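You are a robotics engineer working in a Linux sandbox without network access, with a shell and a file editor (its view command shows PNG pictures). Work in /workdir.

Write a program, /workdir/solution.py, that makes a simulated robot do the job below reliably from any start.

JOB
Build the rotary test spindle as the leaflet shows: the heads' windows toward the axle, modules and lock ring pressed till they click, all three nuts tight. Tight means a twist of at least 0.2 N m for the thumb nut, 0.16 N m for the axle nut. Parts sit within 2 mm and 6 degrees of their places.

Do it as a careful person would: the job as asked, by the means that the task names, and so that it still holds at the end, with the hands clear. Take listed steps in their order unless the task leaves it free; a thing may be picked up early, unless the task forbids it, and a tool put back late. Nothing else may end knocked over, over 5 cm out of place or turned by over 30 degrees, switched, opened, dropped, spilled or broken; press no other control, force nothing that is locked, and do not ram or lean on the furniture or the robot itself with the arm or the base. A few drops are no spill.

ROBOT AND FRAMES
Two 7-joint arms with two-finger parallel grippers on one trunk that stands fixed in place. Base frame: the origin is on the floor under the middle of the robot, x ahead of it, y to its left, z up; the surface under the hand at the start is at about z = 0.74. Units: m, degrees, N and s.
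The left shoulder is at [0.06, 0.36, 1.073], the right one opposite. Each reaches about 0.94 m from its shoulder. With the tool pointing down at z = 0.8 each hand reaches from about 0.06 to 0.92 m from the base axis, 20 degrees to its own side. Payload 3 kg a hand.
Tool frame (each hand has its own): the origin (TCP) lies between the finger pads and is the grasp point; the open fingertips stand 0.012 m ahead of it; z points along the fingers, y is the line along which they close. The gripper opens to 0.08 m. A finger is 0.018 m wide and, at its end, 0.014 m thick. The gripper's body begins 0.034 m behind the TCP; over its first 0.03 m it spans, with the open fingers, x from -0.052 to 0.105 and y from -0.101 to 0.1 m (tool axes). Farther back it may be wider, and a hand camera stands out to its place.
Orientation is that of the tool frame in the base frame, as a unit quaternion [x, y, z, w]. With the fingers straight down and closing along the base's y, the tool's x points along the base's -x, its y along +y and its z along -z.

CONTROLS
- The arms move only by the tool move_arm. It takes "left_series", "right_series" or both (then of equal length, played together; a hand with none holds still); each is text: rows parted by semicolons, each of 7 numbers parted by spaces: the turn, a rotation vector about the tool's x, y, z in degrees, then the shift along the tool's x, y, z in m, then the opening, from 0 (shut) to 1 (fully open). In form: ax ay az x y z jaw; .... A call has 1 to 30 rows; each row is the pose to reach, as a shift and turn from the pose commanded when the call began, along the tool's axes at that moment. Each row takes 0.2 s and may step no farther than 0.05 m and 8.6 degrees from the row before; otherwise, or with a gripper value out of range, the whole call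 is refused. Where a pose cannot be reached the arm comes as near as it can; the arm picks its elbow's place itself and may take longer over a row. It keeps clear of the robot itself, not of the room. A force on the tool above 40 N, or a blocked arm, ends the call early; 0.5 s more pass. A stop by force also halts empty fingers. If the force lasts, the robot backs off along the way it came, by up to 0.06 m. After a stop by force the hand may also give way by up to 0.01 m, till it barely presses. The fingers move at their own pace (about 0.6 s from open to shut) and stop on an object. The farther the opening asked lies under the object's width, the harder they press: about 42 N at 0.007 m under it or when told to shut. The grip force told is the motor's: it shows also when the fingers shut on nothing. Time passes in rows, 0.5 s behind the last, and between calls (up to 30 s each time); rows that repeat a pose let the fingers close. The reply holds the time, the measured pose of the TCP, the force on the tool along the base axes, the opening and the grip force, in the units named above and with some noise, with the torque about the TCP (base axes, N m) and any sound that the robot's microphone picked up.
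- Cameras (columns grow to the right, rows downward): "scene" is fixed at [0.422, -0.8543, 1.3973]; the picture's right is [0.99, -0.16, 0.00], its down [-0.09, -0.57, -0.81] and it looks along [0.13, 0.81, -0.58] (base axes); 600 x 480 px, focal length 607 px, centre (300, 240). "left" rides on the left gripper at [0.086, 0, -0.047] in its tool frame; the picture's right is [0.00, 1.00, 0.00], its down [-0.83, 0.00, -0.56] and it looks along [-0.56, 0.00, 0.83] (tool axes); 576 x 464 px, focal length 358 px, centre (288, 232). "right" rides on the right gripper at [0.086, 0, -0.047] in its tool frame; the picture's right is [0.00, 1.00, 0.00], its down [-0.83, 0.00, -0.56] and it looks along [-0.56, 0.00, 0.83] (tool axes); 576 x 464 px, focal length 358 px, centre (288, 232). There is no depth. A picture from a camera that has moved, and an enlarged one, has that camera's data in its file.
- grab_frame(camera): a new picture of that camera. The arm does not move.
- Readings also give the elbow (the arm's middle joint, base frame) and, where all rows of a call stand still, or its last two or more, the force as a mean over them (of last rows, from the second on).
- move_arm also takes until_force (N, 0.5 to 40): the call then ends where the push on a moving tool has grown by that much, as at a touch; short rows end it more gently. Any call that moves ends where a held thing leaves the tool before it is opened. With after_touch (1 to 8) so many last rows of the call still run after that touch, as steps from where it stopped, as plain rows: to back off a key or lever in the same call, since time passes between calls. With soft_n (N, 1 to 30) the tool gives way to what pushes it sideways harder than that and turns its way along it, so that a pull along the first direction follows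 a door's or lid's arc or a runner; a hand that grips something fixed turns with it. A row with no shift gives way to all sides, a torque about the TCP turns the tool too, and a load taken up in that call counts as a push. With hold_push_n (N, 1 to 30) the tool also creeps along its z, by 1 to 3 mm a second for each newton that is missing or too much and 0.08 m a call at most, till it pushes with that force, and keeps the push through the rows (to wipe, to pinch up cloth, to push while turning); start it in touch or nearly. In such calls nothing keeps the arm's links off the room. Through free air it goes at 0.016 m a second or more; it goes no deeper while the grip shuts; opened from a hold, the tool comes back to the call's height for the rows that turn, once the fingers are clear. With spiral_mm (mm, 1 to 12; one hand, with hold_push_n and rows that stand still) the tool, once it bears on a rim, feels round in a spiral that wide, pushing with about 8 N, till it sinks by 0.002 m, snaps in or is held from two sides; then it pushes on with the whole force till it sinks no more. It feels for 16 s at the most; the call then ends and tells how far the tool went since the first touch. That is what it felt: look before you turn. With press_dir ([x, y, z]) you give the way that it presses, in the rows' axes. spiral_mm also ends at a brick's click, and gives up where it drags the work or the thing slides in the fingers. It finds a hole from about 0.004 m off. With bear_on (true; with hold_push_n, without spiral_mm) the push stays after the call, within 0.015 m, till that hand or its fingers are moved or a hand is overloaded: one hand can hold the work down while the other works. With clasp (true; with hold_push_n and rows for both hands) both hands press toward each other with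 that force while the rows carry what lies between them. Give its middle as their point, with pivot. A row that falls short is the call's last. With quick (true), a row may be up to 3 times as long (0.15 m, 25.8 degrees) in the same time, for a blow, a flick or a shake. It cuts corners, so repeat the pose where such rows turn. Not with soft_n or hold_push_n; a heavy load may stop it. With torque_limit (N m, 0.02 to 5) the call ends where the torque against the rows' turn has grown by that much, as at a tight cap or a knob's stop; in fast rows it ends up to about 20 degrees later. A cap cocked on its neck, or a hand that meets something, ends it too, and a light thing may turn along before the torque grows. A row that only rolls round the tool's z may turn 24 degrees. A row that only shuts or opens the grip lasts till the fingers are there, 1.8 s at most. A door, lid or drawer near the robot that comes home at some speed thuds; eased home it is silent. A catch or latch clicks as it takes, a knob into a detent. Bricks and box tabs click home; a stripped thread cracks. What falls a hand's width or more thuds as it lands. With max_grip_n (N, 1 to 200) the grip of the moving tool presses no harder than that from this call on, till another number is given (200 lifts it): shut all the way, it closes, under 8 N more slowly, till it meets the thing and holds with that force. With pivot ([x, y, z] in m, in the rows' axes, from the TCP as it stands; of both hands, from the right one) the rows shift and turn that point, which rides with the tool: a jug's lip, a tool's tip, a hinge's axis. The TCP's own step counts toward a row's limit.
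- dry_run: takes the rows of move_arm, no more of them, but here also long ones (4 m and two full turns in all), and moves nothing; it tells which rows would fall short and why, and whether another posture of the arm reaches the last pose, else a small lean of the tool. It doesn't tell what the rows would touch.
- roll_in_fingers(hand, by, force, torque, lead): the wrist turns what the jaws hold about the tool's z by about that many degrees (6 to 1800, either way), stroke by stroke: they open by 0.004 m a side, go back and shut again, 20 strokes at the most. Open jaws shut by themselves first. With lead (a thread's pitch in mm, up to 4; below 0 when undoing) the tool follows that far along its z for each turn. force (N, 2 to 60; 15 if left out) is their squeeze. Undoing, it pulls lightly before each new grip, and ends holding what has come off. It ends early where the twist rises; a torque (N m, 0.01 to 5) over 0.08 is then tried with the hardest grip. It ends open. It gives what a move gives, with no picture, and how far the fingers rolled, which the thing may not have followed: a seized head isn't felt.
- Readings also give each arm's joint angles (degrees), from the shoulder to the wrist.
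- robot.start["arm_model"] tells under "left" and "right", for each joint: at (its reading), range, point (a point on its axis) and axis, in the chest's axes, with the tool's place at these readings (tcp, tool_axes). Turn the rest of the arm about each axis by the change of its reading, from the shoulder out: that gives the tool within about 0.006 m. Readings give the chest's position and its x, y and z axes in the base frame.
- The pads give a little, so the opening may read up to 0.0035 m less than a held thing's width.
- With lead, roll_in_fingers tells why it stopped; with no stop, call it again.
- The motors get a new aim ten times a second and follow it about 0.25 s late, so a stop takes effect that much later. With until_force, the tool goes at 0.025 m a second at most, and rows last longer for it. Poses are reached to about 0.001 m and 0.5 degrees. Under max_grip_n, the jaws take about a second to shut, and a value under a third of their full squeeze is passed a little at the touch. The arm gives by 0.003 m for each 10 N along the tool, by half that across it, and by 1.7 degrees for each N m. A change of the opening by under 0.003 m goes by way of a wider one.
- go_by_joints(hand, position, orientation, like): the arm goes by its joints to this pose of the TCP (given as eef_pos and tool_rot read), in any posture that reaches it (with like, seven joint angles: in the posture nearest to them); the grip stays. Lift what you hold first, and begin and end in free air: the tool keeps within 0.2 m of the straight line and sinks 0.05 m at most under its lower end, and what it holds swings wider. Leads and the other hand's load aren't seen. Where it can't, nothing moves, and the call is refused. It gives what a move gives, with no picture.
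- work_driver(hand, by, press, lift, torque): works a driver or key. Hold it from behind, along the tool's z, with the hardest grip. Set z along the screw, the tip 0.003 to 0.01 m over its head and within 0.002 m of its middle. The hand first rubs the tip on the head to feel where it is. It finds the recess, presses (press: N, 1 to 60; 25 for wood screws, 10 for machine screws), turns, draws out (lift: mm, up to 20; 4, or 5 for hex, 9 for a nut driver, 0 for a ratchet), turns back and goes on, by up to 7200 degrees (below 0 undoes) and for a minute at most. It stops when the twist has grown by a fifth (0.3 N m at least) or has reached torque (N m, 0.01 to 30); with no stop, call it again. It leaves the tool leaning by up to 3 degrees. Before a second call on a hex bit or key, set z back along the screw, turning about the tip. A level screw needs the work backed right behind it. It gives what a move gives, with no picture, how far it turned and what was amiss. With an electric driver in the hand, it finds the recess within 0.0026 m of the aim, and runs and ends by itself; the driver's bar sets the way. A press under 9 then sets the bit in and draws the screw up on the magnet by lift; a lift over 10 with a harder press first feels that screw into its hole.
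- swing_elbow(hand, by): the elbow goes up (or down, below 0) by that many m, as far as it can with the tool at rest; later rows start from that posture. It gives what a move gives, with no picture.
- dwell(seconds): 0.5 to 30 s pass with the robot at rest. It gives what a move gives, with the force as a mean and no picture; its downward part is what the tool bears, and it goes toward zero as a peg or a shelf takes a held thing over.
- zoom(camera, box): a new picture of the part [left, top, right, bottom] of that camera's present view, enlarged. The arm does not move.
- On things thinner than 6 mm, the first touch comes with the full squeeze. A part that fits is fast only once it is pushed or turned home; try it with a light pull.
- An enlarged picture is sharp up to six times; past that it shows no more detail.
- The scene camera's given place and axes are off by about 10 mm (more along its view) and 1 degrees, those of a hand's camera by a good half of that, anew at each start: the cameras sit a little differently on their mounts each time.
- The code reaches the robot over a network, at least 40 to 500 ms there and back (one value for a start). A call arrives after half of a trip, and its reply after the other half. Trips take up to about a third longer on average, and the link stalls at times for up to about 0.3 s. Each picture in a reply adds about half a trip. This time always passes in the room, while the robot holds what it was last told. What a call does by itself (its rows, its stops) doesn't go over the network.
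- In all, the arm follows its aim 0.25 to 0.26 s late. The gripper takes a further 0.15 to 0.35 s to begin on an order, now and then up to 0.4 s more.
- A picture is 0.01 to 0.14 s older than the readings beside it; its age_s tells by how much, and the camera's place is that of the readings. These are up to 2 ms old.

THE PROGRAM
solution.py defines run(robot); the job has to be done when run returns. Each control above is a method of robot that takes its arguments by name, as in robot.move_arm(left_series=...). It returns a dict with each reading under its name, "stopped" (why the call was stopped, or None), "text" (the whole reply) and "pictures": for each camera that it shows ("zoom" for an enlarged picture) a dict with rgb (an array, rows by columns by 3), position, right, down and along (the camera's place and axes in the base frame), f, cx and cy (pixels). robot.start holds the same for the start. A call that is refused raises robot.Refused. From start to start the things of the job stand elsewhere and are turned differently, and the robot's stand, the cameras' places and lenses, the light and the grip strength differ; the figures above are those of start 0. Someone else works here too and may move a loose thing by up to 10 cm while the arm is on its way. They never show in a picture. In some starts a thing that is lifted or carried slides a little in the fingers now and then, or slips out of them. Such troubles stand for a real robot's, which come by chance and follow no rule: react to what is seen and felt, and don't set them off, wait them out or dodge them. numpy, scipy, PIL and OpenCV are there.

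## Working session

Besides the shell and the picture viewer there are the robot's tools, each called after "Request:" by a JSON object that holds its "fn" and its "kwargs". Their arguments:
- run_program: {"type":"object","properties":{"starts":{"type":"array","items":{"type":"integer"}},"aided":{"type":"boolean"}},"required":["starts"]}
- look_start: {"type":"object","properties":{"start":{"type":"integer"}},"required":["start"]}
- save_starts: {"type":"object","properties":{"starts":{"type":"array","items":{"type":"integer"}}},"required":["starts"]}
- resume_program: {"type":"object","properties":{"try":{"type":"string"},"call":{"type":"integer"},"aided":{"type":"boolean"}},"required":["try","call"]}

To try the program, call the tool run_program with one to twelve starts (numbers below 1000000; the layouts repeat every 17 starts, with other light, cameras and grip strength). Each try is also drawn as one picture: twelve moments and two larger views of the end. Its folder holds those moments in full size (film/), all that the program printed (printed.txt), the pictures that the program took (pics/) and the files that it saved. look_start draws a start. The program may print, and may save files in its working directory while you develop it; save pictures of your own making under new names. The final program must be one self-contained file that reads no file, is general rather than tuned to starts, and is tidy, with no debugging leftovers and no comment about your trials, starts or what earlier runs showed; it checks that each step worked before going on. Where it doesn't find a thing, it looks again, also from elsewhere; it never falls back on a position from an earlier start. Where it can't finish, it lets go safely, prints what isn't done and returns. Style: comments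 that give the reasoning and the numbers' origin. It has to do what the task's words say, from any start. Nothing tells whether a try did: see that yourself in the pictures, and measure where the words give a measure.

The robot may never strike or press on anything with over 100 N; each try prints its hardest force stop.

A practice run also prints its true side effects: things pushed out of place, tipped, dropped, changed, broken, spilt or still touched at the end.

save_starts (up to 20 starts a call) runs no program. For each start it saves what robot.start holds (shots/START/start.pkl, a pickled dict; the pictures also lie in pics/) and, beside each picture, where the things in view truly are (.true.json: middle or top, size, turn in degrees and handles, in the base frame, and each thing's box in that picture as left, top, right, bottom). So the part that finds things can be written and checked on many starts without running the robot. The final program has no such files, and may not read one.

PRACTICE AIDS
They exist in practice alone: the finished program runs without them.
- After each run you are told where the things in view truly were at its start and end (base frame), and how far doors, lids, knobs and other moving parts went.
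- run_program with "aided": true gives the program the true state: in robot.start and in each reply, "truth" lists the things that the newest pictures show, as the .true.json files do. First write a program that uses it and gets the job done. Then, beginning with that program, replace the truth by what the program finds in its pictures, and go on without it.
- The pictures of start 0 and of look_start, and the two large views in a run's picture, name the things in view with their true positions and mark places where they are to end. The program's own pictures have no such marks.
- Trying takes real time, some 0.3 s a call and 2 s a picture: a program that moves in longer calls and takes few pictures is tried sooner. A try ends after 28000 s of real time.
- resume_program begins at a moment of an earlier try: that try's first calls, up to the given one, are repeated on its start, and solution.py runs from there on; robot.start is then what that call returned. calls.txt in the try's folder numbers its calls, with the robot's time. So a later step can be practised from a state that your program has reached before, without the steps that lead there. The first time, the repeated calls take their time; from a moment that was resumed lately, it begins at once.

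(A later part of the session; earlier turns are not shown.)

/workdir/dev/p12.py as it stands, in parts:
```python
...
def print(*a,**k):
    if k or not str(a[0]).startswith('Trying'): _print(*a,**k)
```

Request:
{"fn": "resume_program", "kwargs": {"try": "033_start111", "call": 20}}

```text
start 111: the program ran to its end; ended at 60 s after 8 calls; force stops 1, the hardest at 40 N; side effects: none; picture: runs/034_start111/film.png
truly, at the start (base frame, m): head bracket middle [0.764, 0.441, 0.747], turned -20.0 degrees; read head middle [0.775, 0.36, 0.745], turned 173.0 degrees; ball bearing middle [0.465, -0.344, 0.744], turned 155.0 degrees; head bracket middle [0.623, 0.308, 0.751], turned 117.0 degrees; read head middle [0.455, 0.065, 0.745], turned 125.0 degrees; ball bearing middle [0.426, -0.164, 0.744], turned 135.0 degrees; bubble level middle [0.68, -0.115, 0.746], turned 55.0 degrees; bearing spacer middle [0.696, -0.205, 0.75], turned -169.0 degrees; spindle hub middle [0.439, -0.074, 0.757], turned -123.0 degrees; code disc middle [0.622, -0.309, 0.75], turned 22.0 degrees; thumb nut middle [0.759, 0.061, 0.747], turned -119.0 degrees; interface module middle [0.549, 0.307, 0.76], turned -101.0 degrees; interface module middle [0.772, 0.145, 0.756], turned 154.0 degrees; lock ring middle [0.357, -0.081, 0.745], turned 15.0 degrees; axle nut middle [0.72, -0.03, 0.749], turned -100.0 degrees; kitting tray middle [0.644, -0.264, 0.744], turned -89.0 degrees
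truly, at the end (base frame, m): head bracket middle [0.764, 0.441, 0.747], turned -20.0 degrees; read head middle [0.775, 0.36, 0.745], turned 173.0 degrees; ball bearing middle [0.465, -0.344, 0.744], turned 155.0 degrees; head bracket middle [0.623, 0.308, 0.751], turned 117.0 degrees; ball bearing middle [0.426, -0.164, 0.744], turned 135.0 degrees; bubble level middle [0.68, -0.115, 0.746], turned 55.0 degrees; bearing spacer middle [0.696, -0.205, 0.75], turned -169.0 degrees; spindle hub middle [0.439, -0.074, 0.757], turned -123.0 degrees; code disc middle [0.622, -0.309, 0.75], turned 22.0 degrees; thumb nut middle [0.759, 0.061, 0.747], turned -119.0 degrees; interface module middle [0.549, 0.307, 0.76], turned -101.0 degrees; interface module middle [0.772, 0.145, 0.756], turned 154.0 degrees; lock ring middle [0.357, -0.081, 0.745], turned 15.0 degrees; axle nut middle [0.72, -0.03, 0.749], turned -100.0 degrees; spindle base middle [0.61, 0.03, 0.778], turned -90.0 degrees; kitting tray middle [0.625, 0.315, 0.744], turned -90.0 degrees
clock: 38.1
left_eef_pos: [0.5583, 0.0999, 0.7828]
left_tool_rot: [0.386, 0.923, 0.0, -0.001]
left_force: [-0.2, -0.6, 0.0]
left_ft_torque: [0.01, 0.0, -0.02]
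left_gripper_width: 0.0039
left_grasp_force: 0.0
left_joint angles: [16.7, 31.7, 9.9, 123.0, -11.7, 26.2, -9.7]
left_elbow: [0.2811, 0.279, 1.2993]
right_eef_pos: [0.401, -0.4597, 1.0308]
right_tool_rot: [0.0, 0.995, 0.001, -0.105]
right_force: [0.0, -0.1, 1.0]
right_ft_torque: [0.02, 0.01, -0.03]
right_gripper_width: 0.08
right_grasp_force: 0.1
right_joint angles: [-3.3, -24.7, -11.1, 147.8, -7.7, 68.4, -9.3]
right_elbow: [0.0004, -0.3709, 1.3921]
left joints allow a turn about the tool's z of: [230.0, -170.0]
chest position: [-0.0001, 0.0001, 1.0728]
chest axes: [[1.0, 0.0, 0.0], [0.0, 1.0, 0.0], [0.0, 0.0, 1.0]]
stopped in row 17 (left hand): the force on the tool passed its limit at 40 N (the readings are from after the stop); the commanded pose is now the measured one [0.5576, 0.1006, 0.7684] [-0.1, 0.0, 0.1] 0.0039 0.0 None
up [0.5571, 0.1008, 0.7831] [1.1, -0.3, -1.0]
stopped in row 19 (left hand): the force on the tool changed by as much as was asked; the commanded pose now lies on the row's line, as far along as the tool got [0.5577, 0.1006, 0.7683] [-0.2, -0.7, 0.3] 0.0039 0.1 None
up [0.5575, 0.1007, 0.785] [-0.6, 0.2, 0.0]
stopped in row 18 (left hand): the force on the tool changed by as much as was asked; the commanded pose now lies on the row's line, as far along as the tool got [0.5576, 0.1011, 0.7683] [0.0, 0.1, 0.4] 0.0039 0.0 None
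up [0.5572, 0.101, 0.7853] [0.0, -0.3, -0.2]
stopped in row 20 (left hand): the force on the tool changed by as much as was asked; the commanded pose now lies on the row's line, as far along as the tool got [0.5575, 0.1008, 0.7684] [0.2, -0.4, -0.1] 0.0039 0.0 None
up [0.5573, 0.1006, 0.7844] [0.6, 0.0, -0.2]
```

```bash
cd /workdir; cat > solution.py <<'EOF'
def run(robot):
    for step in (0.4,0.6,1.0):
        hard=0;n=0
        for k in range(30):
            while True:
                r=robot.move_arm(left_series="; ".join(f"0 0 0 0 0 {i*step/1000:.5f} 0.05" for i in range(1,26)),until_force=3.0)
                if r["stopped"]: break
            n+=1
            if "limit" in r["stopped"]: hard+=1;print(step,r["stopped"][:90])
            up=0.006+0.00013*k
            r=robot.move_arm(left_series=f"0 0 0 0 0 {-up/2:.5f} 0.05; 0 0 0 0 0 {-up:.5f} 0.05")
        print('step',step,'hard',hard,'of',n,r["left_eef_pos"])
EOF
```

```text
(no output)
```

Request:
{"fn": "resume_program", "kwargs": {"try": "033_start111", "call": 20}}

```text
start 111: the program ran to its end; ended at 495 s after 185 calls; force stops 0; side effects: none; picture: runs/035_start111/film.png
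truly, at the start (base frame, m): head bracket middle [0.764, 0.441, 0.747], turned -20.0 degrees; read head middle [0.775, 0.36, 0.745], turned 173.0 degrees; ball bearing middle [0.465, -0.344, 0.744], turned 155.0 degrees; head bracket middle [0.623, 0.308, 0.751], turned 117.0 degrees; read head middle [0.455, 0.065, 0.745], turned 125.0 degrees; ball bearing middle [0.426, -0.164, 0.744], turned 135.0 degrees; bubble level middle [0.68, -0.115, 0.746], turned 55.0 degrees; bearing spacer middle [0.696, -0.205, 0.75], turned -169.0 degrees; spindle hub middle [0.439, -0.074, 0.757], turned -123.0 degrees; code disc middle [0.622, -0.309, 0.75], turned 22.0 degrees; thumb nut middle [0.759, 0.061, 0.747], turned -119.0 degrees; interface module middle [0.549, 0.307, 0.76], turned -101.0 degrees; interface module middle [0.772, 0.145, 0.756], turned 154.0 degrees; lock ring middle [0.357, -0.081, 0.745], turned 15.0 degrees; axle nut middle [0.72, -0.03, 0.749], turned -100.0 degrees; kitting tray middle [0.644, -0.264, 0.744], turned -89.0 degrees
truly, at the end (base frame, m): head bracket middle [0.764, 0.441, 0.747], turned -20.0 degrees; read head middle [0.775, 0.36, 0.745], turned 173.0 degrees; ball bearing middle [0.465, -0.344, 0.744], turned 155.0 degrees; head bracket middle [0.623, 0.308, 0.751], turned 117.0 degrees; read head middle [0.455, 0.065, 0.745], turned 125.0 degrees; ball bearing middle [0.426, -0.164, 0.744], turned 135.0 degrees; bubble level middle [0.68, -0.115, 0.746], turned 55.0 degrees; bearing spacer middle [0.696, -0.205, 0.75], turned -169.0 degrees; spindle hub middle [0.439, -0.074, 0.757], turned -123.0 degrees; code disc middle [0.622, -0.309, 0.75], turned 22.0 degrees; thumb nut middle [0.759, 0.061, 0.747], turned -119.0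 degrees; interface module middle [0.549, 0.307, 0.76], turned -101.0 degrees; thumb nut middle [0.45, 0.262, 0.747], turned 122.0 degrees; interface module middle [0.772, 0.145, 0.756], turned 154.0 degrees; lock ring middle [0.357, -0.081, 0.745], turned 15.0 degrees; axle nut middle [0.72, -0.03, 0.749], turned -100.0 degrees
step 0.4 hard 0 of 30 [0.5576, 0.1007, 0.7773]
step 0.6 hard 0 of 30 [0.5577, 0.1006, 0.7775]
step 1.0 hard 0 of 30 [0.5575, 0.1, 0.7777]
```

```bash
cd /workdir; cp solution_033.py solution.py
```

```text
(no output)
```

```bash
cd /workdir; cat > dev/t53.py <<'EOF'
import glob,sys,cv2,numpy as np
ims=[]
for d in sorted(glob.glob(f'runs/{sys.argv[1]}_*')):
    f=sorted(glob.glob(d+'/pics/*.png'),key=lambda f:int(f.split('/')[-1].split('_')[0]))[-1]
    im=cv2.resize(cv2.imread(f),(500,403),interpolation=cv2.INTER_AREA);cv2.putText(im,d[-3:],(5,22),0,.8,(0,255,255),2);ims.append(im)
while len(ims)%4: ims.append(ims[0]*0)
cv2.imwrite('v/a.png',np.vstack([np.hstack(ims[i:i+4]) for i in range(0,len(ims),4)]))
EOF
python3 dev/t53.py 033; cmp solution.py runs/033_start100/solution.py && echo same
```

```text
same
```

View /workdir/v/a.png

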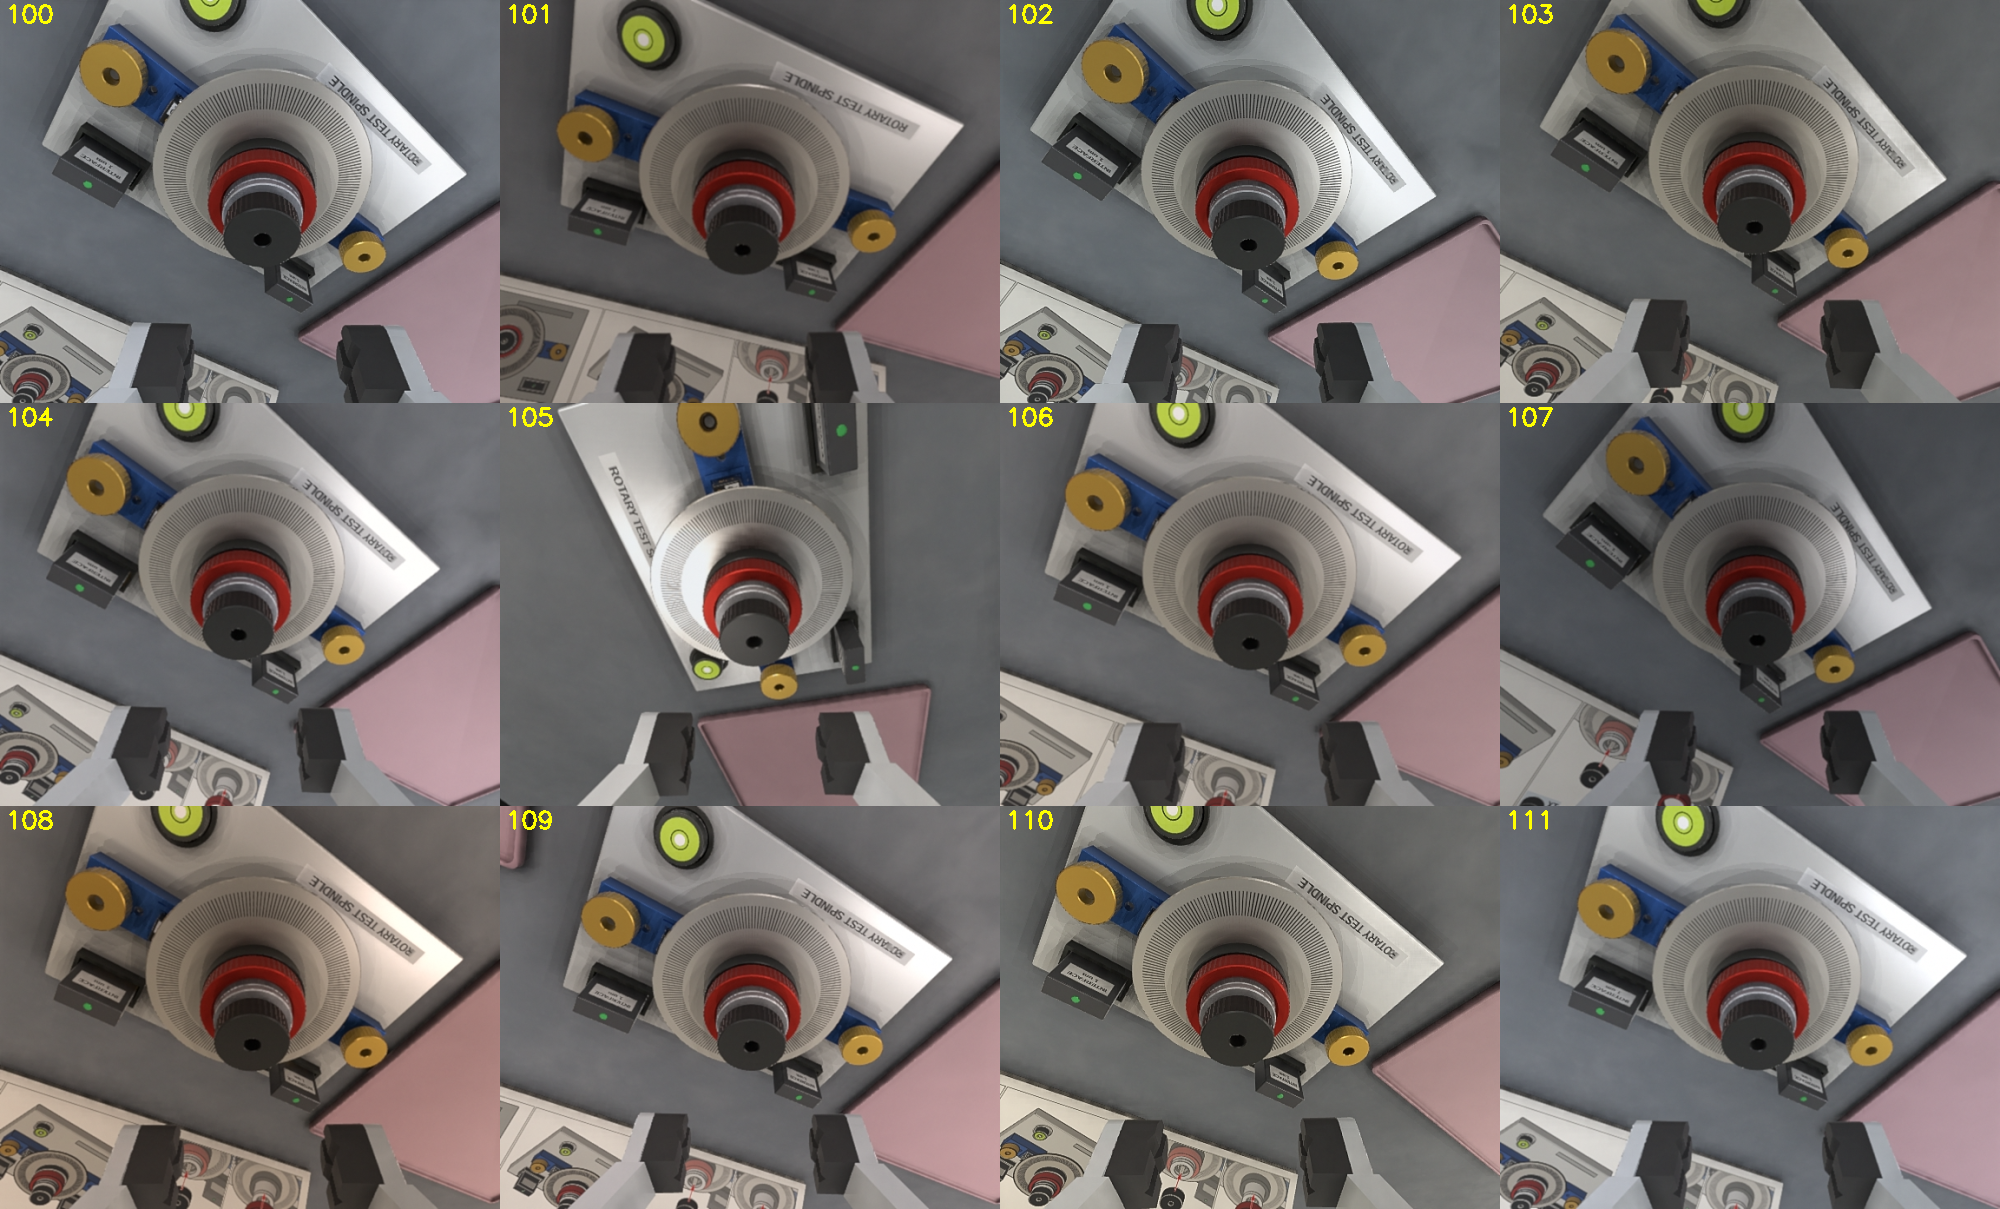

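Request:
{"fn": "run_program", "kwargs": {"starts": [112,113,114,115,116,129,130,131,132,133,134,135]}}

```text
start 112: the program ran to its end; ended at 1058 s after 594 calls; force stops 0; side effects: none; picture: runs/036_start112/film.png
truly, at the start (base frame, m): head bracket middle [0.619, 0.362, 0.751], turned -113.0 degrees; read head middle [0.522, 0.251, 0.749], turned 101.0 degrees; ball bearing middle [0.551, 0.033, 0.744], turned 48.0 degrees; head bracket middle [0.806, 0.362, 0.747], turned 133.0 degrees; read head middle [0.758, 0.168, 0.745], turned -156.0 degrees; ball bearing middle [0.494, 0.059, 0.744], turned 25.0 degrees; bubble level middle [0.545, 0.1, 0.746], turned -153.0 degrees; bearing spacer middle [0.562, -0.298, 0.746], turned -31.0 degrees; spindle hub middle [0.914, -0.206, 0.757], turned 107.0 degrees; code disc middle [0.705, -0.31, 0.75], turned -90.0 degrees; thumb nut middle [0.547, 0.386, 0.751], turned -104.0 degrees; interface module middle [0.607, 0.528, 0.756], turned 54.0 degrees; thumb nut middle [0.865, 0.438, 0.747], turned -163.0 degrees; interface module middle [0.667, 0.48, 0.756], turned -114.0 degrees; lock ring middle [0.497, -0.256, 0.745], turned 155.0 degrees; axle nut middle [0.781, 0.054, 0.749], turned -23.0 degrees
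truly, at the end (base frame, m): head bracket middle [0.659, -0.03, 0.763], turned -89.0 degrees; read head middle [0.657, 0.076, 0.773], turned 91.0 degrees; ball bearing middle [0.658, 0.031, 0.802], turned 26.0 degrees; head bracket middle [0.657, 0.091, 0.763], turned 91.0 degrees; bubble level middle [0.611, -0.036, 0.762], turned 140.0 degrees; spindle hub middle [0.658, 0.031, 0.793], turned 149.0 degrees; code disc middle [0.658, 0.031, 0.786], turned -62.0 degrees; thumb nut middle [0.657, 0.111, 0.775], turned -17.0 degrees; interface module middle [0.708, 0.097, 0.772], turned -89.0 degrees; thumb nut middle [0.659, -0.049, 0.775], turned -131.0 degrees; interface module middle [0.709, -0.035, 0.772], turned -90.0 degrees; lock ring middle [0.658, 0.031, 0.798], turned 173.0 degrees; axle nut middle [0.658, 0.031, 0.816], turned 68.0 degrees; kitting tray middle [0.61, 0.297, 0.744], turned -85.0 degrees; kitting tray middle [0.675, -0.255, 0.744], turned -90.0 degrees
Trying again, as stopped in row 10 (left hand): the held thing left the tool; the commanded pose is now the measured one.
The spindle is built.

start 113: the program ran to its end; ended at 1148 s after 645 calls; force stops 0; side effects: none; picture: runs/036_start113/film.png
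truly, at the start (base frame, m): head bracket middle [0.827, 0.202, 0.747], turned 108.0 degrees; read head middle [0.709, 0.146, 0.749], turned -110.0 degrees; ball bearing middle [0.732, -0.094, 0.744], turned -58.0 degrees; head bracket middle [0.6, 0.264, 0.751], turned -151.0 degrees; read head middle [0.722, -0.024, 0.745], turned -22.0 degrees; ball bearing middle [0.439, -0.052, 0.744], turned -61.0 degrees; bubble level middle [0.47, 0.169, 0.746], turned -158.0 degrees; bearing spacer middle [0.546, -0.518, 0.75], turned 127.0 degrees; code disc middle [0.658, -0.46, 0.75], turned -90.0 degrees; thumb nut middle [0.715, 0.099, 0.751], turned 63.0 degrees; interface module middle [0.635, 0.177, 0.76], turned -1.0 degrees; thumb nut middle [0.656, 0.079, 0.751], turned 144.0 degrees; interface module middle [0.863, 0.071, 0.756], turned 127.0 degrees; lock ring middle [0.559, -0.419, 0.749], turned -81.0 degrees; axle nut middle [0.447, -0.185, 0.749], turned -138.0 degrees; spindle base middle [0.61, -0.12, 0.778], turned -90.0 degrees
truly, at the end (base frame, m): head bracket middle [0.608, -0.179, 0.763], turned -90.0 degrees; read head middle [0.608, -0.163, 0.773], turned -90.0 degrees; head bracket middle [0.608, -0.058, 0.763], turned 90.0 degrees; bubble level middle [0.56, -0.184, 0.762], turned 149.0 degrees; spindle hub middle [0.609, -0.118, 0.793], turned -69.0 degrees; code disc middle [0.609, -0.118, 0.786], turned -58.0 degrees; thumb nut middle [0.609, -0.198, 0.775], turned 153.0 degrees; interface module middle [0.658, -0.052, 0.772], turned -90.0 degrees; thumb nut middle [0.608, -0.038, 0.775], turned -112.0 degrees; interface module middle [0.659, -0.184, 0.772], turned 90.0 degrees; lock ring middle [0.609, -0.118, 0.798], turned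 -32.0 degrees; axle nut middle [0.608, -0.118, 0.816], turned 7.0 degrees; kitting tray middle [0.628, -0.404, 0.744], turned -90.0 degrees
Trying again, as stopped in row 10 (left hand): the held thing left the tool; the commanded pose is now the measured one.
The spindle is built.

start 114: the program ran to its end; ended at 1133 s after 602 calls; force stops 0; side effects: none; picture: runs/036_start114/film.png
truly, at the start (base frame, m): head bracket middle [0.611, 0.221, 0.751], turned 51.0 degrees; read head middle [0.858, 0.19, 0.745], turned -143.0 degrees; ball bearing middle [0.782, -0.193, 0.744], turned -175.0 degrees; head bracket middle [0.73, 0.237, 0.751], turned 12.0 degrees; read head middle [0.581, 0.059, 0.749], turned 73.0 degrees; ball bearing middle [0.813, -0.413, 0.744], turned 48.0 degrees; bubble level middle [0.751, 0.29, 0.75], turned 75.0 degrees; bearing spacer middle [0.521, -0.179, 0.746], turned -143.0 degrees; spindle hub middle [0.606, -0.409, 0.761], turned -24.0 degrees; code disc middle [0.705, -0.46, 0.75], turned -90.0 degrees; thumb nut middle [0.625, 0.086, 0.751], turned 78.0 degrees; interface module middle [0.792, 0.119, 0.756], turned -125.0 degrees; thumb nut middle [0.679, 0.071, 0.751], turned 149.0 degrees; interface module middle [0.404, 0.184, 0.756], turned 6.0 degrees; lock ring middle [0.641, -0.299, 0.749], turned -9.0 degrees; axle nut middle [0.798, -0.306, 0.749], turned -89.0 degrees
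truly, at the end (base frame, m): head bracket middle [0.659, -0.059, 0.763], turned 91.0 degrees; read head middle [0.661, -0.164, 0.773], turned -89.0 degrees; head bracket middle [0.661, -0.18, 0.763], turned -89.0 degrees; bubble level middle [0.613, -0.186, 0.762], turned -13.0 degrees; spindle hub middle [0.661, -0.119, 0.793], turned 8.0 degrees; code disc middle [0.661, -0.119, 0.786], turned -52.0 degrees; thumb nut middle [0.659, -0.04, 0.775], turned -179.0 degrees; interface module middle [0.711, -0.185, 0.772], turned -89.0 degrees; thumb nut middle [0.661, -0.2, 0.775], turned -139.0 degrees; interface module middle [0.709, -0.053, 0.772], turned -89.0 degrees; lock ring middle [0.661, -0.119, 0.798], turned -18.0 degrees; axle nut middle [0.66, -0.12, 0.816], turned 126.0 degrees; kitting tray middle [0.675, -0.405, 0.744], turned -90.0 degrees
Trying again, as the thumb nut is not where it was.
The spindle is built.

start 115: the program ran to its end; ended at 1382 s after 692 calls; force stops 0; side effects: none; picture: runs/036_start115/film.png
truly, at the start (base frame, m): head bracket middle [0.696, 0.225, 0.751], turned -64.0 degrees; read head middle [0.548, -0.022, 0.745], turned 22.0 degrees; ball bearing middle [0.772, -0.554, 0.744], turned 17.0 degrees; head bracket middle [0.591, 0.083, 0.751], turned 100.0 degrees; read head middle [0.534, -0.094, 0.745], turned -177.0 degrees; ball bearing middle [0.635, -0.374, 0.748], turned -26.0 degrees; bubble level middle [0.613, 0.143, 0.75], turned -166.0 degrees; bearing spacer middle [0.763, -0.192, 0.746], turned -69.0 degrees; spindle hub middle [0.485, -0.036, 0.757], turned -41.0 degrees; code disc middle [0.733, -0.415, 0.75], turned -81.0 degrees; thumb nut middle [0.755, 0.328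, 0.748], turned 158.0 degrees; interface module middle [0.823, 0.121, 0.756], turned -105.0 degrees; thumb nut middle [0.872, 0.089, 0.747], turned 87.0 degrees; interface module middle [0.765, -0.049, 0.756], turned 103.0 degrees; lock ring middle [0.504, -0.361, 0.745], turned 6.0 degrees; axle nut middle [0.84, -0.538, 0.749], turned -161.0 degrees
truly, at the end (base frame, m): head bracket middle [0.659, -0.18, 0.763], turned -90.0 degrees; ball bearing middle [0.659, -0.12, 0.802], turned 34.0 degrees; head bracket middle [0.659, -0.06, 0.763], turned 90.0 degrees; read head middle [0.659, -0.165, 0.773], turned -90.0 degrees; bubble level middle [0.611, -0.186, 0.762], turned 147.0 degrees; spindle hub middle [0.659, -0.12, 0.793], turned -56.0 degrees; code disc middle [0.659, -0.12, 0.786], turned -54.0 degrees; thumb nut middle [0.659, -0.04, 0.775], turned -99.0 degrees; interface module middle [0.709, -0.186, 0.772], turned -90.0 degrees; thumb nut middle [0.659, -0.2, 0.775], turned 124.0 degrees; interface module middle [0.709, -0.054, 0.772], turned 90.0 degrees; lock ring middle [0.659, -0.12, 0.798], turned 34.0 degrees; axle nut middle [0.659, -0.12, 0.816], turned 41.0 degrees; kitting tray middle [0.692, -0.377, 0.744], turned -93.0 degrees
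Trying again, as the thumb nut did not take the thread.
Trying again, as the thumb nut is not where it was.
The spindle is built.

start 116: the program ran to its end; ended at 1340 s after 643 calls; force stops 0; side effects: none; picture: runs/036_start116/film.png
truly, at the start (base frame, m): head bracket middle [0.403, 0.051, 0.747], turned -26.0 degrees; read head middle [0.499, -0.038, 0.745], turned 41.0 degrees; ball bearing middle [0.349, -0.242, 0.744], turned 49.0 degrees; head bracket middle [0.57, 0.386, 0.747], turned -79.0 degrees; read head middle [0.548, 0.319, 0.749], turned 118.0 degrees; ball bearing middle [0.758, -0.379, 0.744], turned -104.0 degrees; bubble level middle [0.816, 0.133, 0.746], turned 122.0 degrees; bearing spacer middle [0.426, 0.0, 0.746], turned 124.0 degrees; spindle hub middle [0.653, -0.528, 0.757], turned 24.0 degrees; code disc middle [0.616, -0.372, 0.75], turned -22.0 degrees; thumb nut middle [0.462, 0.292, 0.747], turned -1.0 degrees; interface module middle [0.576, 0.209, 0.76], turned -72.0 degrees; thumb nut middle [0.752, 0.199, 0.747], turned 27.0 degrees; interface module middle [0.475, 0.101, 0.756], turned -21.0 degrees; lock ring middle [0.413, -0.301, 0.745], turned -166.0 degrees; axle nut middle [0.718, -0.178, 0.749], turned 148.0 degrees
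truly, at the end (base frame, m): head bracket middle [0.608, -0.009, 0.763], turned 90.0 degrees; read head middle [0.608, -0.024, 0.773], turned 90.0 degrees; head bracket middle [0.609, -0.129, 0.763], turned -90.0 degrees; bubble level middle [0.561, -0.135, 0.762], turned 28.0 degrees; spindle hub middle [0.609, -0.068, 0.793], turned 61.0 degrees; code disc middle [0.609, -0.068, 0.786], turned 7.0 degrees; thumb nut middle [0.608, 0.011, 0.775], turned 83.0 degrees; interface module middle [0.658, -0.002, 0.772], turned -89.0 degrees; thumb nut middle [0.609, -0.149, 0.775], turned 60.0 degrees; interface module middle [0.659, -0.134, 0.772], turned -90.0 degrees; lock ring middle [0.609, -0.068, 0.798], turned -147.0 degrees; axle nut middle [0.609, -0.069, 0.816], turned -32.0 degrees; kitting tray middle [0.625, -0.355, 0.744], turned -90.0 degrees; kitting tray middle [0.625, 0.215, 0.744], turned -90.0 degrees
Trying again, as the head bracket is not where it was.
The spindle is built.

start 129: the program ran to its end; ended at 1123 s after 556 calls; force stops 0; side effects: none; picture: runs/036_start129/film.png
truly, at the start (base frame, m): head bracket middle [0.619, 0.362, 0.751], turned -113.0 degrees; read head middle [0.522, 0.251, 0.749], turned 101.0 degrees; ball bearing middle [0.551, 0.033, 0.744], turned 48.0 degrees; head bracket middle [0.806, 0.362, 0.747], turned 133.0 degrees; read head middle [0.758, 0.168, 0.745], turned -156.0 degrees; ball bearing middle [0.494, 0.059, 0.744], turned 25.0 degrees; bubble level middle [0.545, 0.1, 0.746], turned -153.0 degrees; bearing spacer middle [0.562, -0.298, 0.746], turned -31.0 degrees; spindle hub middle [0.914, -0.206, 0.757], turned 107.0 degrees; code disc middle [0.705,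 -0.31, 0.75], turned -90.0 degrees; thumb nut middle [0.547, 0.386, 0.751], turned -104.0 degrees; interface module middle [0.607, 0.528, 0.756], turned 54.0 degrees; thumb nut middle [0.865, 0.438, 0.747], turned -163.0 degrees; interface module middle [0.667, 0.48, 0.756], turned -114.0 degrees; lock ring middle [0.497, -0.256, 0.745], turned 155.0 degrees; axle nut middle [0.781, 0.054, 0.749], turned -23.0 degrees
truly, at the end (base frame, m): head bracket middle [0.658, -0.029, 0.763], turned -89.0 degrees; read head middle [0.656, 0.076, 0.773], turned 91.0 degrees; ball bearing middle [0.657, 0.031, 0.802], turned 27.0 degrees; head bracket middle [0.656, 0.092, 0.763], turned 91.0 degrees; read head middle [0.658, -0.014, 0.773], turned -89.0 degrees; bubble level middle [0.611, -0.035, 0.762], turned 140.0 degrees; spindle hub middle [0.658, 0.031, 0.793], turned 5.0 degrees; code disc middle [0.658, 0.031, 0.786], turned -56.0 degrees; thumb nut middle [0.656, 0.111, 0.775], turned -20.0 degrees; interface module middle [0.706, 0.098, 0.772], turned -89.0 degrees; thumb nut middle [0.659, -0.049, 0.775], turned -102.0 degrees; interface module middle [0.708, -0.034, 0.772], turned -89.0 degrees; lock ring middle [0.658, 0.031, 0.798], turned 178.0 degrees; axle nut middle [0.657, 0.031, 0.816], turned 75.0 degrees; kitting tray middle [0.61, 0.297, 0.744], turned -85.0 degrees; kitting tray middle [0.675, -0.255, 0.744], turned -90.0 degrees
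The spindle is built.

start 130: the program ran to its end; ended at 1044 s after 588 calls; force stops 0; side effects: none; picture: runs/036_start130/film.png
truly, at the start (base frame, m): head bracket middle [0.827, 0.202, 0.747], turned 108.0 degrees; read head middle [0.709, 0.146, 0.749], turned -110.0 degrees; ball bearing middle [0.732, -0.094, 0.744], turned -58.0 degrees; head bracket middle [0.6, 0.264, 0.751], turned -151.0 degrees; read head middle [0.722, -0.024, 0.745], turned -22.0 degrees; ball bearing middle [0.439, -0.052, 0.744], turned -61.0 degrees; bubble level middle [0.47, 0.169, 0.746], turned -158.0 degrees; bearing spacer middle [0.546, -0.518, 0.75], turned 127.0 degrees; spindle hub middle [0.35, -0.348, 0.757], turned -98.0 degrees; code disc middle [0.658, -0.46, 0.75], turned -90.0 degrees; thumb nut middle [0.715, 0.099, 0.751], turned 63.0 degrees; interface module middle [0.635, 0.177, 0.76], turned -1.0 degrees; thumb nut middle [0.656, 0.079, 0.751], turned 144.0 degrees; interface module middle [0.863, 0.071, 0.756], turned 127.0 degrees; lock ring middle [0.559, -0.419, 0.749], turned -81.0 degrees; axle nut middle [0.447, -0.185, 0.749], turned -138.0 degrees
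truly, at the end (base frame, m): head bracket middle [0.609, -0.18, 0.763], turned -90.0 degrees; read head middle [0.609, -0.164, 0.773], turned -89.0 degrees; bubble level middle [0.561, -0.186, 0.762], turned 146.0 degrees; spindle hub middle [0.609, -0.12, 0.793], turned -68.0 degrees; code disc middle [0.608, -0.12, 0.786], turned -58.0 degrees; thumb nut middle [0.609, -0.199, 0.775], turned 151.0 degrees; interface module middle [0.659, -0.185, 0.772], turned 90.0 degrees; lock ring middle [0.609, -0.12, 0.798], turned -32.0 degrees; axle nut middle [0.609, -0.119, 0.816], turned 2.0 degrees; kitting tray middle [0.628, -0.404, 0.744], turned -90.0 degrees
Trying again, as stopped in row 11 (right hand): the held thing left the tool; the commanded pose is now the measured one.
The spindle is built.

start 131: the program ran to its end; ended at 1132 s after 541 calls; force stops 0; side effects: none; picture: runs/036_start131/film.png
truly, at the start (base frame, m): head bracket middle [0.611, 0.221, 0.751], turned 51.0 degrees; read head middle [0.858, 0.19, 0.745], turned -143.0 degrees; ball bearing middle [0.782, -0.193, 0.744], turned -175.0 degrees; head bracket middle [0.73, 0.237, 0.751], turned 12.0 degrees; read head middle [0.581, 0.059, 0.749], turned 73.0 degrees; ball bearing middle [0.813, -0.413, 0.744], turned 48.0 degrees; bubble level middle [0.751, 0.29, 0.75], turned 75.0 degrees; bearing spacer middle [0.521, -0.179, 0.746], turned -143.0 degrees; spindle hub middle [0.606, -0.409, 0.761], turned -24.0 degrees; code disc middle [0.705, -0.46, 0.75], turned -90.0 degrees; thumb nut middle [0.625, 0.086, 0.751], turned 78.0 degrees; interface module middle [0.792, 0.119, 0.756], turned -125.0 degrees; thumb nut middle [0.679, 0.071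, 0.751], turned 149.0 degrees; interface module middle [0.404, 0.184, 0.756], turned 6.0 degrees; lock ring middle [0.641, -0.299, 0.749], turned -9.0 degrees; axle nut middle [0.798, -0.306, 0.749], turned -89.0 degrees
truly, at the end (base frame, m): head bracket middle [0.659, -0.059, 0.763], turned 90.0 degrees; read head middle [0.658, -0.165, 0.773], turned -90.0 degrees; head bracket middle [0.659, -0.18, 0.763], turned -90.0 degrees; bubble level middle [0.611, -0.185, 0.762], turned -12.0 degrees; spindle hub middle [0.659, -0.119, 0.793], turned 8.0 degrees; code disc middle [0.659, -0.119, 0.786], turned -60.0 degrees; thumb nut middle [0.659, -0.04, 0.775], turned -179.0 degrees; interface module middle [0.709, -0.186, 0.772], turned -90.0 degrees; thumb nut middle [0.659, -0.2, 0.775], turned -116.0 degrees; interface module middle [0.709, -0.054, 0.772], turned -90.0 degrees; lock ring middle [0.659, -0.119, 0.798], turned -26.0 degrees; axle nut middle [0.659, -0.12, 0.816], turned 122.0 degrees; kitting tray middle [0.675, -0.405, 0.744], turned -90.0 degrees
The spindle is built.

start 132: the program ran to its end; ended at 1770 s after 854 calls; force stops 0; side effects: none; picture: runs/036_start132/film.png
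truly, at the start (base frame, m): head bracket middle [0.696, 0.225, 0.751], turned -64.0 degrees; read head middle [0.548, -0.022, 0.745], turned 22.0 degrees; ball bearing middle [0.772, -0.554, 0.744], turned 17.0 degrees; head bracket middle [0.591, 0.083, 0.751], turned 100.0 degrees; read head middle [0.534, -0.094, 0.745], turned -177.0 degrees; ball bearing middle [0.635, -0.374, 0.748], turned -26.0 degrees; bubble level middle [0.613, 0.143, 0.75], turned -166.0 degrees; bearing spacer middle [0.763, -0.192, 0.746], turned -69.0 degrees; spindle hub middle [0.485, -0.036, 0.757], turned -41.0 degrees; code disc middle [0.733, -0.415, 0.75], turned -81.0 degrees; thumb nut middle [0.755, 0.328, 0.748], turned 158.0 degrees; interface module middle [0.823, 0.121, 0.756], turned -105.0 degrees; thumb nut middle [0.872, 0.089, 0.747], turned 87.0 degrees; interface module middle [0.765, -0.049, 0.756], turned 103.0 degrees; lock ring middle [0.504, -0.361, 0.745], turned 6.0 degrees; axle nut middle [0.84, -0.538, 0.749], turned -161.0 degrees
truly, at the end (base frame, m): head bracket middle [0.66, -0.181, 0.763], turned -90.0 degrees; read head middle [0.66, -0.075, 0.773], turned 90.0 degrees; ball bearing middle [0.66, -0.12, 0.802], turned 39.0 degrees; head bracket middle [0.66, -0.06, 0.763], turned 90.0 degrees; read head middle [0.66, -0.165, 0.773], turned -90.0 degrees; bubble level middle [0.612, -0.186, 0.762], turned 150.0 degrees; spindle hub middle [0.66, -0.12, 0.793], turned -51.0 degrees; code disc middle [0.66, -0.12, 0.786], turned -19.0 degrees; thumb nut middle [0.66, -0.04, 0.775], turned -96.0 degrees; interface module middle [0.71, -0.186, 0.772], turned -90.0 degrees; thumb nut middle [0.66, -0.2, 0.775], turned 124.0 degrees; interface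 module middle [0.71, -0.054, 0.772], turned 90.0 degrees; lock ring middle [0.66, -0.12, 0.798], turned 34.0 degrees; axle nut middle [0.66, -0.12, 0.816], turned 39.0 degrees; kitting tray middle [0.692, -0.377, 0.744], turned -93.0 degrees
Trying again, as stopped in row 1 (left hand): the held thing left the tool; the commanded pose is now the measured one.
Trying again, as stopped in row 2 (left hand): the held thing left the tool; the commanded pose is now the measured one.
Trying again, as the thumb nut did not take the thread.
Trying again, as the thumb nut is not where it was.
Trying again, as the code disc did not find its guide.
The spindle is built.

start 133: the program ran to its end; ended at 989 s after 580 calls; force stops 0; side effects: none; picture: runs/036_start133/film.png
truly, at the start (base frame, m): head bracket middle [0.403, 0.051, 0.747], turned -26.0 degrees; read head middle [0.499, -0.038, 0.745], turned 41.0 degrees; ball bearing middle [0.349, -0.242, 0.744], turned 49.0 degrees; head bracket middle [0.57, 0.386, 0.747], turned -79.0 degrees; read head middle [0.548, 0.319, 0.749], turned 118.0 degrees; ball bearing middle [0.758, -0.379, 0.744], turned -104.0 degrees; bubble level middle [0.816, 0.133, 0.746], turned 122.0 degrees; bearing spacer middle [0.426, 0.0, 0.746], turned 124.0 degrees; spindle hub middle [0.653, -0.528, 0.757], turned 24.0 degrees; code disc middle [0.616, -0.372, 0.75], turned -22.0 degrees; thumb nut middle [0.462, 0.292, 0.747], turned -1.0 degrees; interface module middle [0.576, 0.209, 0.76], turned -72.0 degrees; thumb nut middle [0.752, 0.199, 0.747], turned 27.0 degrees; interface module middle [0.475, 0.101, 0.756], turned -21.0 degrees; lock ring middle [0.413, -0.301, 0.745], turned -166.0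 degrees; axle nut middle [0.718, -0.178, 0.749], turned 148.0 degrees
truly, at the end (base frame, m): head bracket middle [0.609, -0.009, 0.763], turned 90.0 degrees; read head middle [0.609, -0.024, 0.773], turned 90.0 degrees; head bracket middle [0.61, -0.13, 0.763], turned -90.0 degrees; bubble level middle [0.562, -0.135, 0.762], turned 111.0 degrees; spindle hub middle [0.609, -0.069, 0.793], turned 61.0 degrees; code disc middle [0.609, -0.07, 0.786], turned 0.0 degrees; thumb nut middle [0.609, 0.011, 0.775], turned 92.0 degrees; interface module middle [0.659, -0.003, 0.772], turned -90.0 degrees; thumb nut middle [0.61, -0.149, 0.775], turned 63.0 degrees; interface module middle [0.66, -0.135, 0.772], turned -90.0 degrees; lock ring middle [0.609, -0.069, 0.798], turned -150.0 degrees; axle nut middle [0.609, -0.069, 0.816], turned -34.0 degrees; kitting tray middle [0.625, -0.355, 0.744], turned -90.0 degrees; kitting tray middle [0.625, 0.215, 0.744], turned -90.0 degrees
The spindle is built.

start 134: the program ran to its end; ended at 1525 s after 686 calls; force stops 0; side effects: none; picture: runs/036_start134/film.png
truly, at the start (base frame, m): head bracket middle [0.365, 0.142, 0.747], turned -96.0 degrees; read head middle [0.704, 0.046, 0.749], turned -135.0 degrees; ball bearing middle [0.623, -0.339, 0.748], turned 17.0 degrees; head bracket middle [0.835, 0.187, 0.747], turned 57.0 degrees; read head middle [0.508, 0.299, 0.745], turned -2.0 degrees; ball bearing middle [0.753, -0.18, 0.744], turned 8.0 degrees; bubble level middle [0.777, 0.258, 0.746], turned 154.0 degrees; bearing spacer middle [0.431, -0.123, 0.746], turned 124.0 degrees; spindle hub middle [0.763, -0.469, 0.757], turned -171.0 degrees; code disc middle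 [0.655, -0.46, 0.75], turned -90.0 degrees; thumb nut middle [0.683, 0.189, 0.751], turned 3.0 degrees; interface module middle [0.568, 0.319, 0.756], turned 78.0 degrees; thumb nut middle [0.63, 0.264, 0.751], turned -70.0 degrees; interface module middle [0.651, 0.364, 0.756], turned 110.0 degrees; lock ring middle [0.369, -0.378, 0.745], turned 6.0 degrees; axle nut middle [0.386, -0.308, 0.749], turned -37.0 degrees
truly, at the end (base frame, m): head bracket middle [0.607, -0.058, 0.763], turned 91.0 degrees; read head middle [0.609, -0.164, 0.773], turned -89.0 degrees; ball bearing middle [0.608, -0.119, 0.782], turned 39.0 degrees; head bracket middle [0.609, -0.179, 0.763], turned -89.0 degrees; ball bearing middle [0.608, -0.119, 0.802], turned 64.0 degrees; bubble level middle [0.562, -0.186, 0.762], turned 65.0 degrees; spindle hub middle [0.608, -0.118, 0.793], turned -139.0 degrees; code disc middle [0.608, -0.118, 0.786], turned -58.0 degrees; thumb nut middle [0.61, -0.199, 0.775], turned 89.0 degrees; interface module middle [0.659, -0.184, 0.772], turned 91.0 degrees; thumb nut middle [0.607, -0.039, 0.775], turned 58.0 degrees; interface module middle [0.657, -0.052, 0.772], turned 91.0 degrees; lock ring middle [0.608, -0.118, 0.798], turned 31.0 degrees; axle nut middle [0.608, -0.119, 0.816], turned 104.0 degrees; kitting tray middle [0.625, -0.405, 0.744], turned -90.0 degrees
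Trying again, as stopped in row 13 (left hand): the held thing left the tool; the commanded pose is now the measured one.
Trying again, as the thumb nut is not where it was.
Trying again, as the read head is not where it was.
The spindle is built.

start 135: the program ran to its end; ended at 1193 s after 560 calls; force stops 0; side effects: none; picture: runs/036_start135/film.png
truly, at the start (base frame, m): head bracket middle [0.473, 0.046, 0.747], turned 110.0 degrees; read head middle [0.715, -0.153, 0.745], turned -37.0 degrees; ball bearing middle [0.459, -0.475, 0.744], turned 105.0 degrees; head bracket middle [0.402, 0.095, 0.747], turned 104.0 degrees; read head middle [0.696, 0.321, 0.749], turned 25.0 degrees; ball bearing middle [0.663, -0.546, 0.744], turned -33.0 degrees; bubble level middle [0.65, 0.273, 0.75], turned 50.0 degrees; bearing spacer middle [0.716, -0.268, 0.75], turned 45.0 degrees; spindle hub middle [0.389, -0.287, 0.757], turned -8.0 degrees; code disc middle [0.645, -0.379, 0.75], turned -19.0 degrees; thumb nut middle [0.813, 0.375, 0.747], turned -170.0 degrees; interface module middle [0.565, 0.299, 0.76], turned 13.0 degrees; thumb nut middle [0.666, 0.187, 0.751], turned -65.0 degrees; interface module middle [0.588, 0.222, 0.76], turned -61.0 degrees; lock ring middle [0.444, -0.2, 0.745], turned -96.0 degrees; axle nut middle [0.781, -0.359, 0.749], turned -127.0 degrees
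truly, at the end (base frame, m): head bracket middle [0.609, -0.13, 0.763], turned -89.0 degrees; read head middle [0.609, -0.114, 0.773], turned -89.0 degrees; head bracket middle [0.608, -0.009, 0.763], turned 90.0 degrees; read head middle [0.608, -0.025, 0.773], turned 90.0 degrees; ball bearing middle [0.609, -0.07, 0.802], turned 7.0 degrees; bubble level middle [0.561, -0.136, 0.762], turned -39.0 degrees; bearing spacer middle [0.609, -0.07, 0.792], turned 59.0 degrees; spindle hub middle [0.609, -0.07, 0.793], turned 5.0 degrees; code disc middle [0.609, -0.07, 0.786], turned 8.0 degrees; thumb nut middle [0.609, -0.15, 0.775], turned -105.0 degrees; interface module middle [0.659, -0.136, 0.772], turned -90.0 degrees; thumb nut middle [0.609, 0.01, 0.775], turned 42.0 degrees; interface module middle [0.659, -0.004, 0.772], turned -90.0 degrees; lock ring middle [0.609, -0.07, 0.798], turned -94.0 degrees; axle nut middle [0.609, -0.07, 0.816], turned 41.0 degrees; kitting tray middle [0.625, -0.355, 0.744], turned -90.0 degrees
Trying again, as the ball bearing is not where it was.
The spindle is built.
```

```bash
cd /workdir; cat > dev/t54.py <<'EOF'
import glob,sys,cv2,numpy as np
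d,a,b=sys.argv[1],int(sys.argv[2]),int(sys.argv[3])
fs=sorted(glob.glob(f'runs/{d}/pics/*.png'),key=lambda f:int(f.split('/')[-1].split('_')[0]))
print(len(fs))
ims=[]
for i,f in list(enumerate(fs))[a:b]:
    im=cv2.resize(cv2.imread(f),(250,201),interpolation=cv2.INTER_AREA);cv2.putText(im,f'{i}:'+f.split('/')[-1][:-4],(5,16),0,.5,(0,255,255),1);ims.append(im)
while len(ims)%8: ims.append(ims[0]*0)
cv2.imwrite('v/a.png',np.vstack([np.hstack(ims[i:i+8]) for i in range(0,len(ims),8)]))
EOF
python3 dev/t54.py 036_start115 33 89; grep -l "did not take the thread" runs/*/printed.txt runs/*/log.txt
```

```text
161
runs/036_start115/printed.txt
runs/036_start132/printed.txt
```

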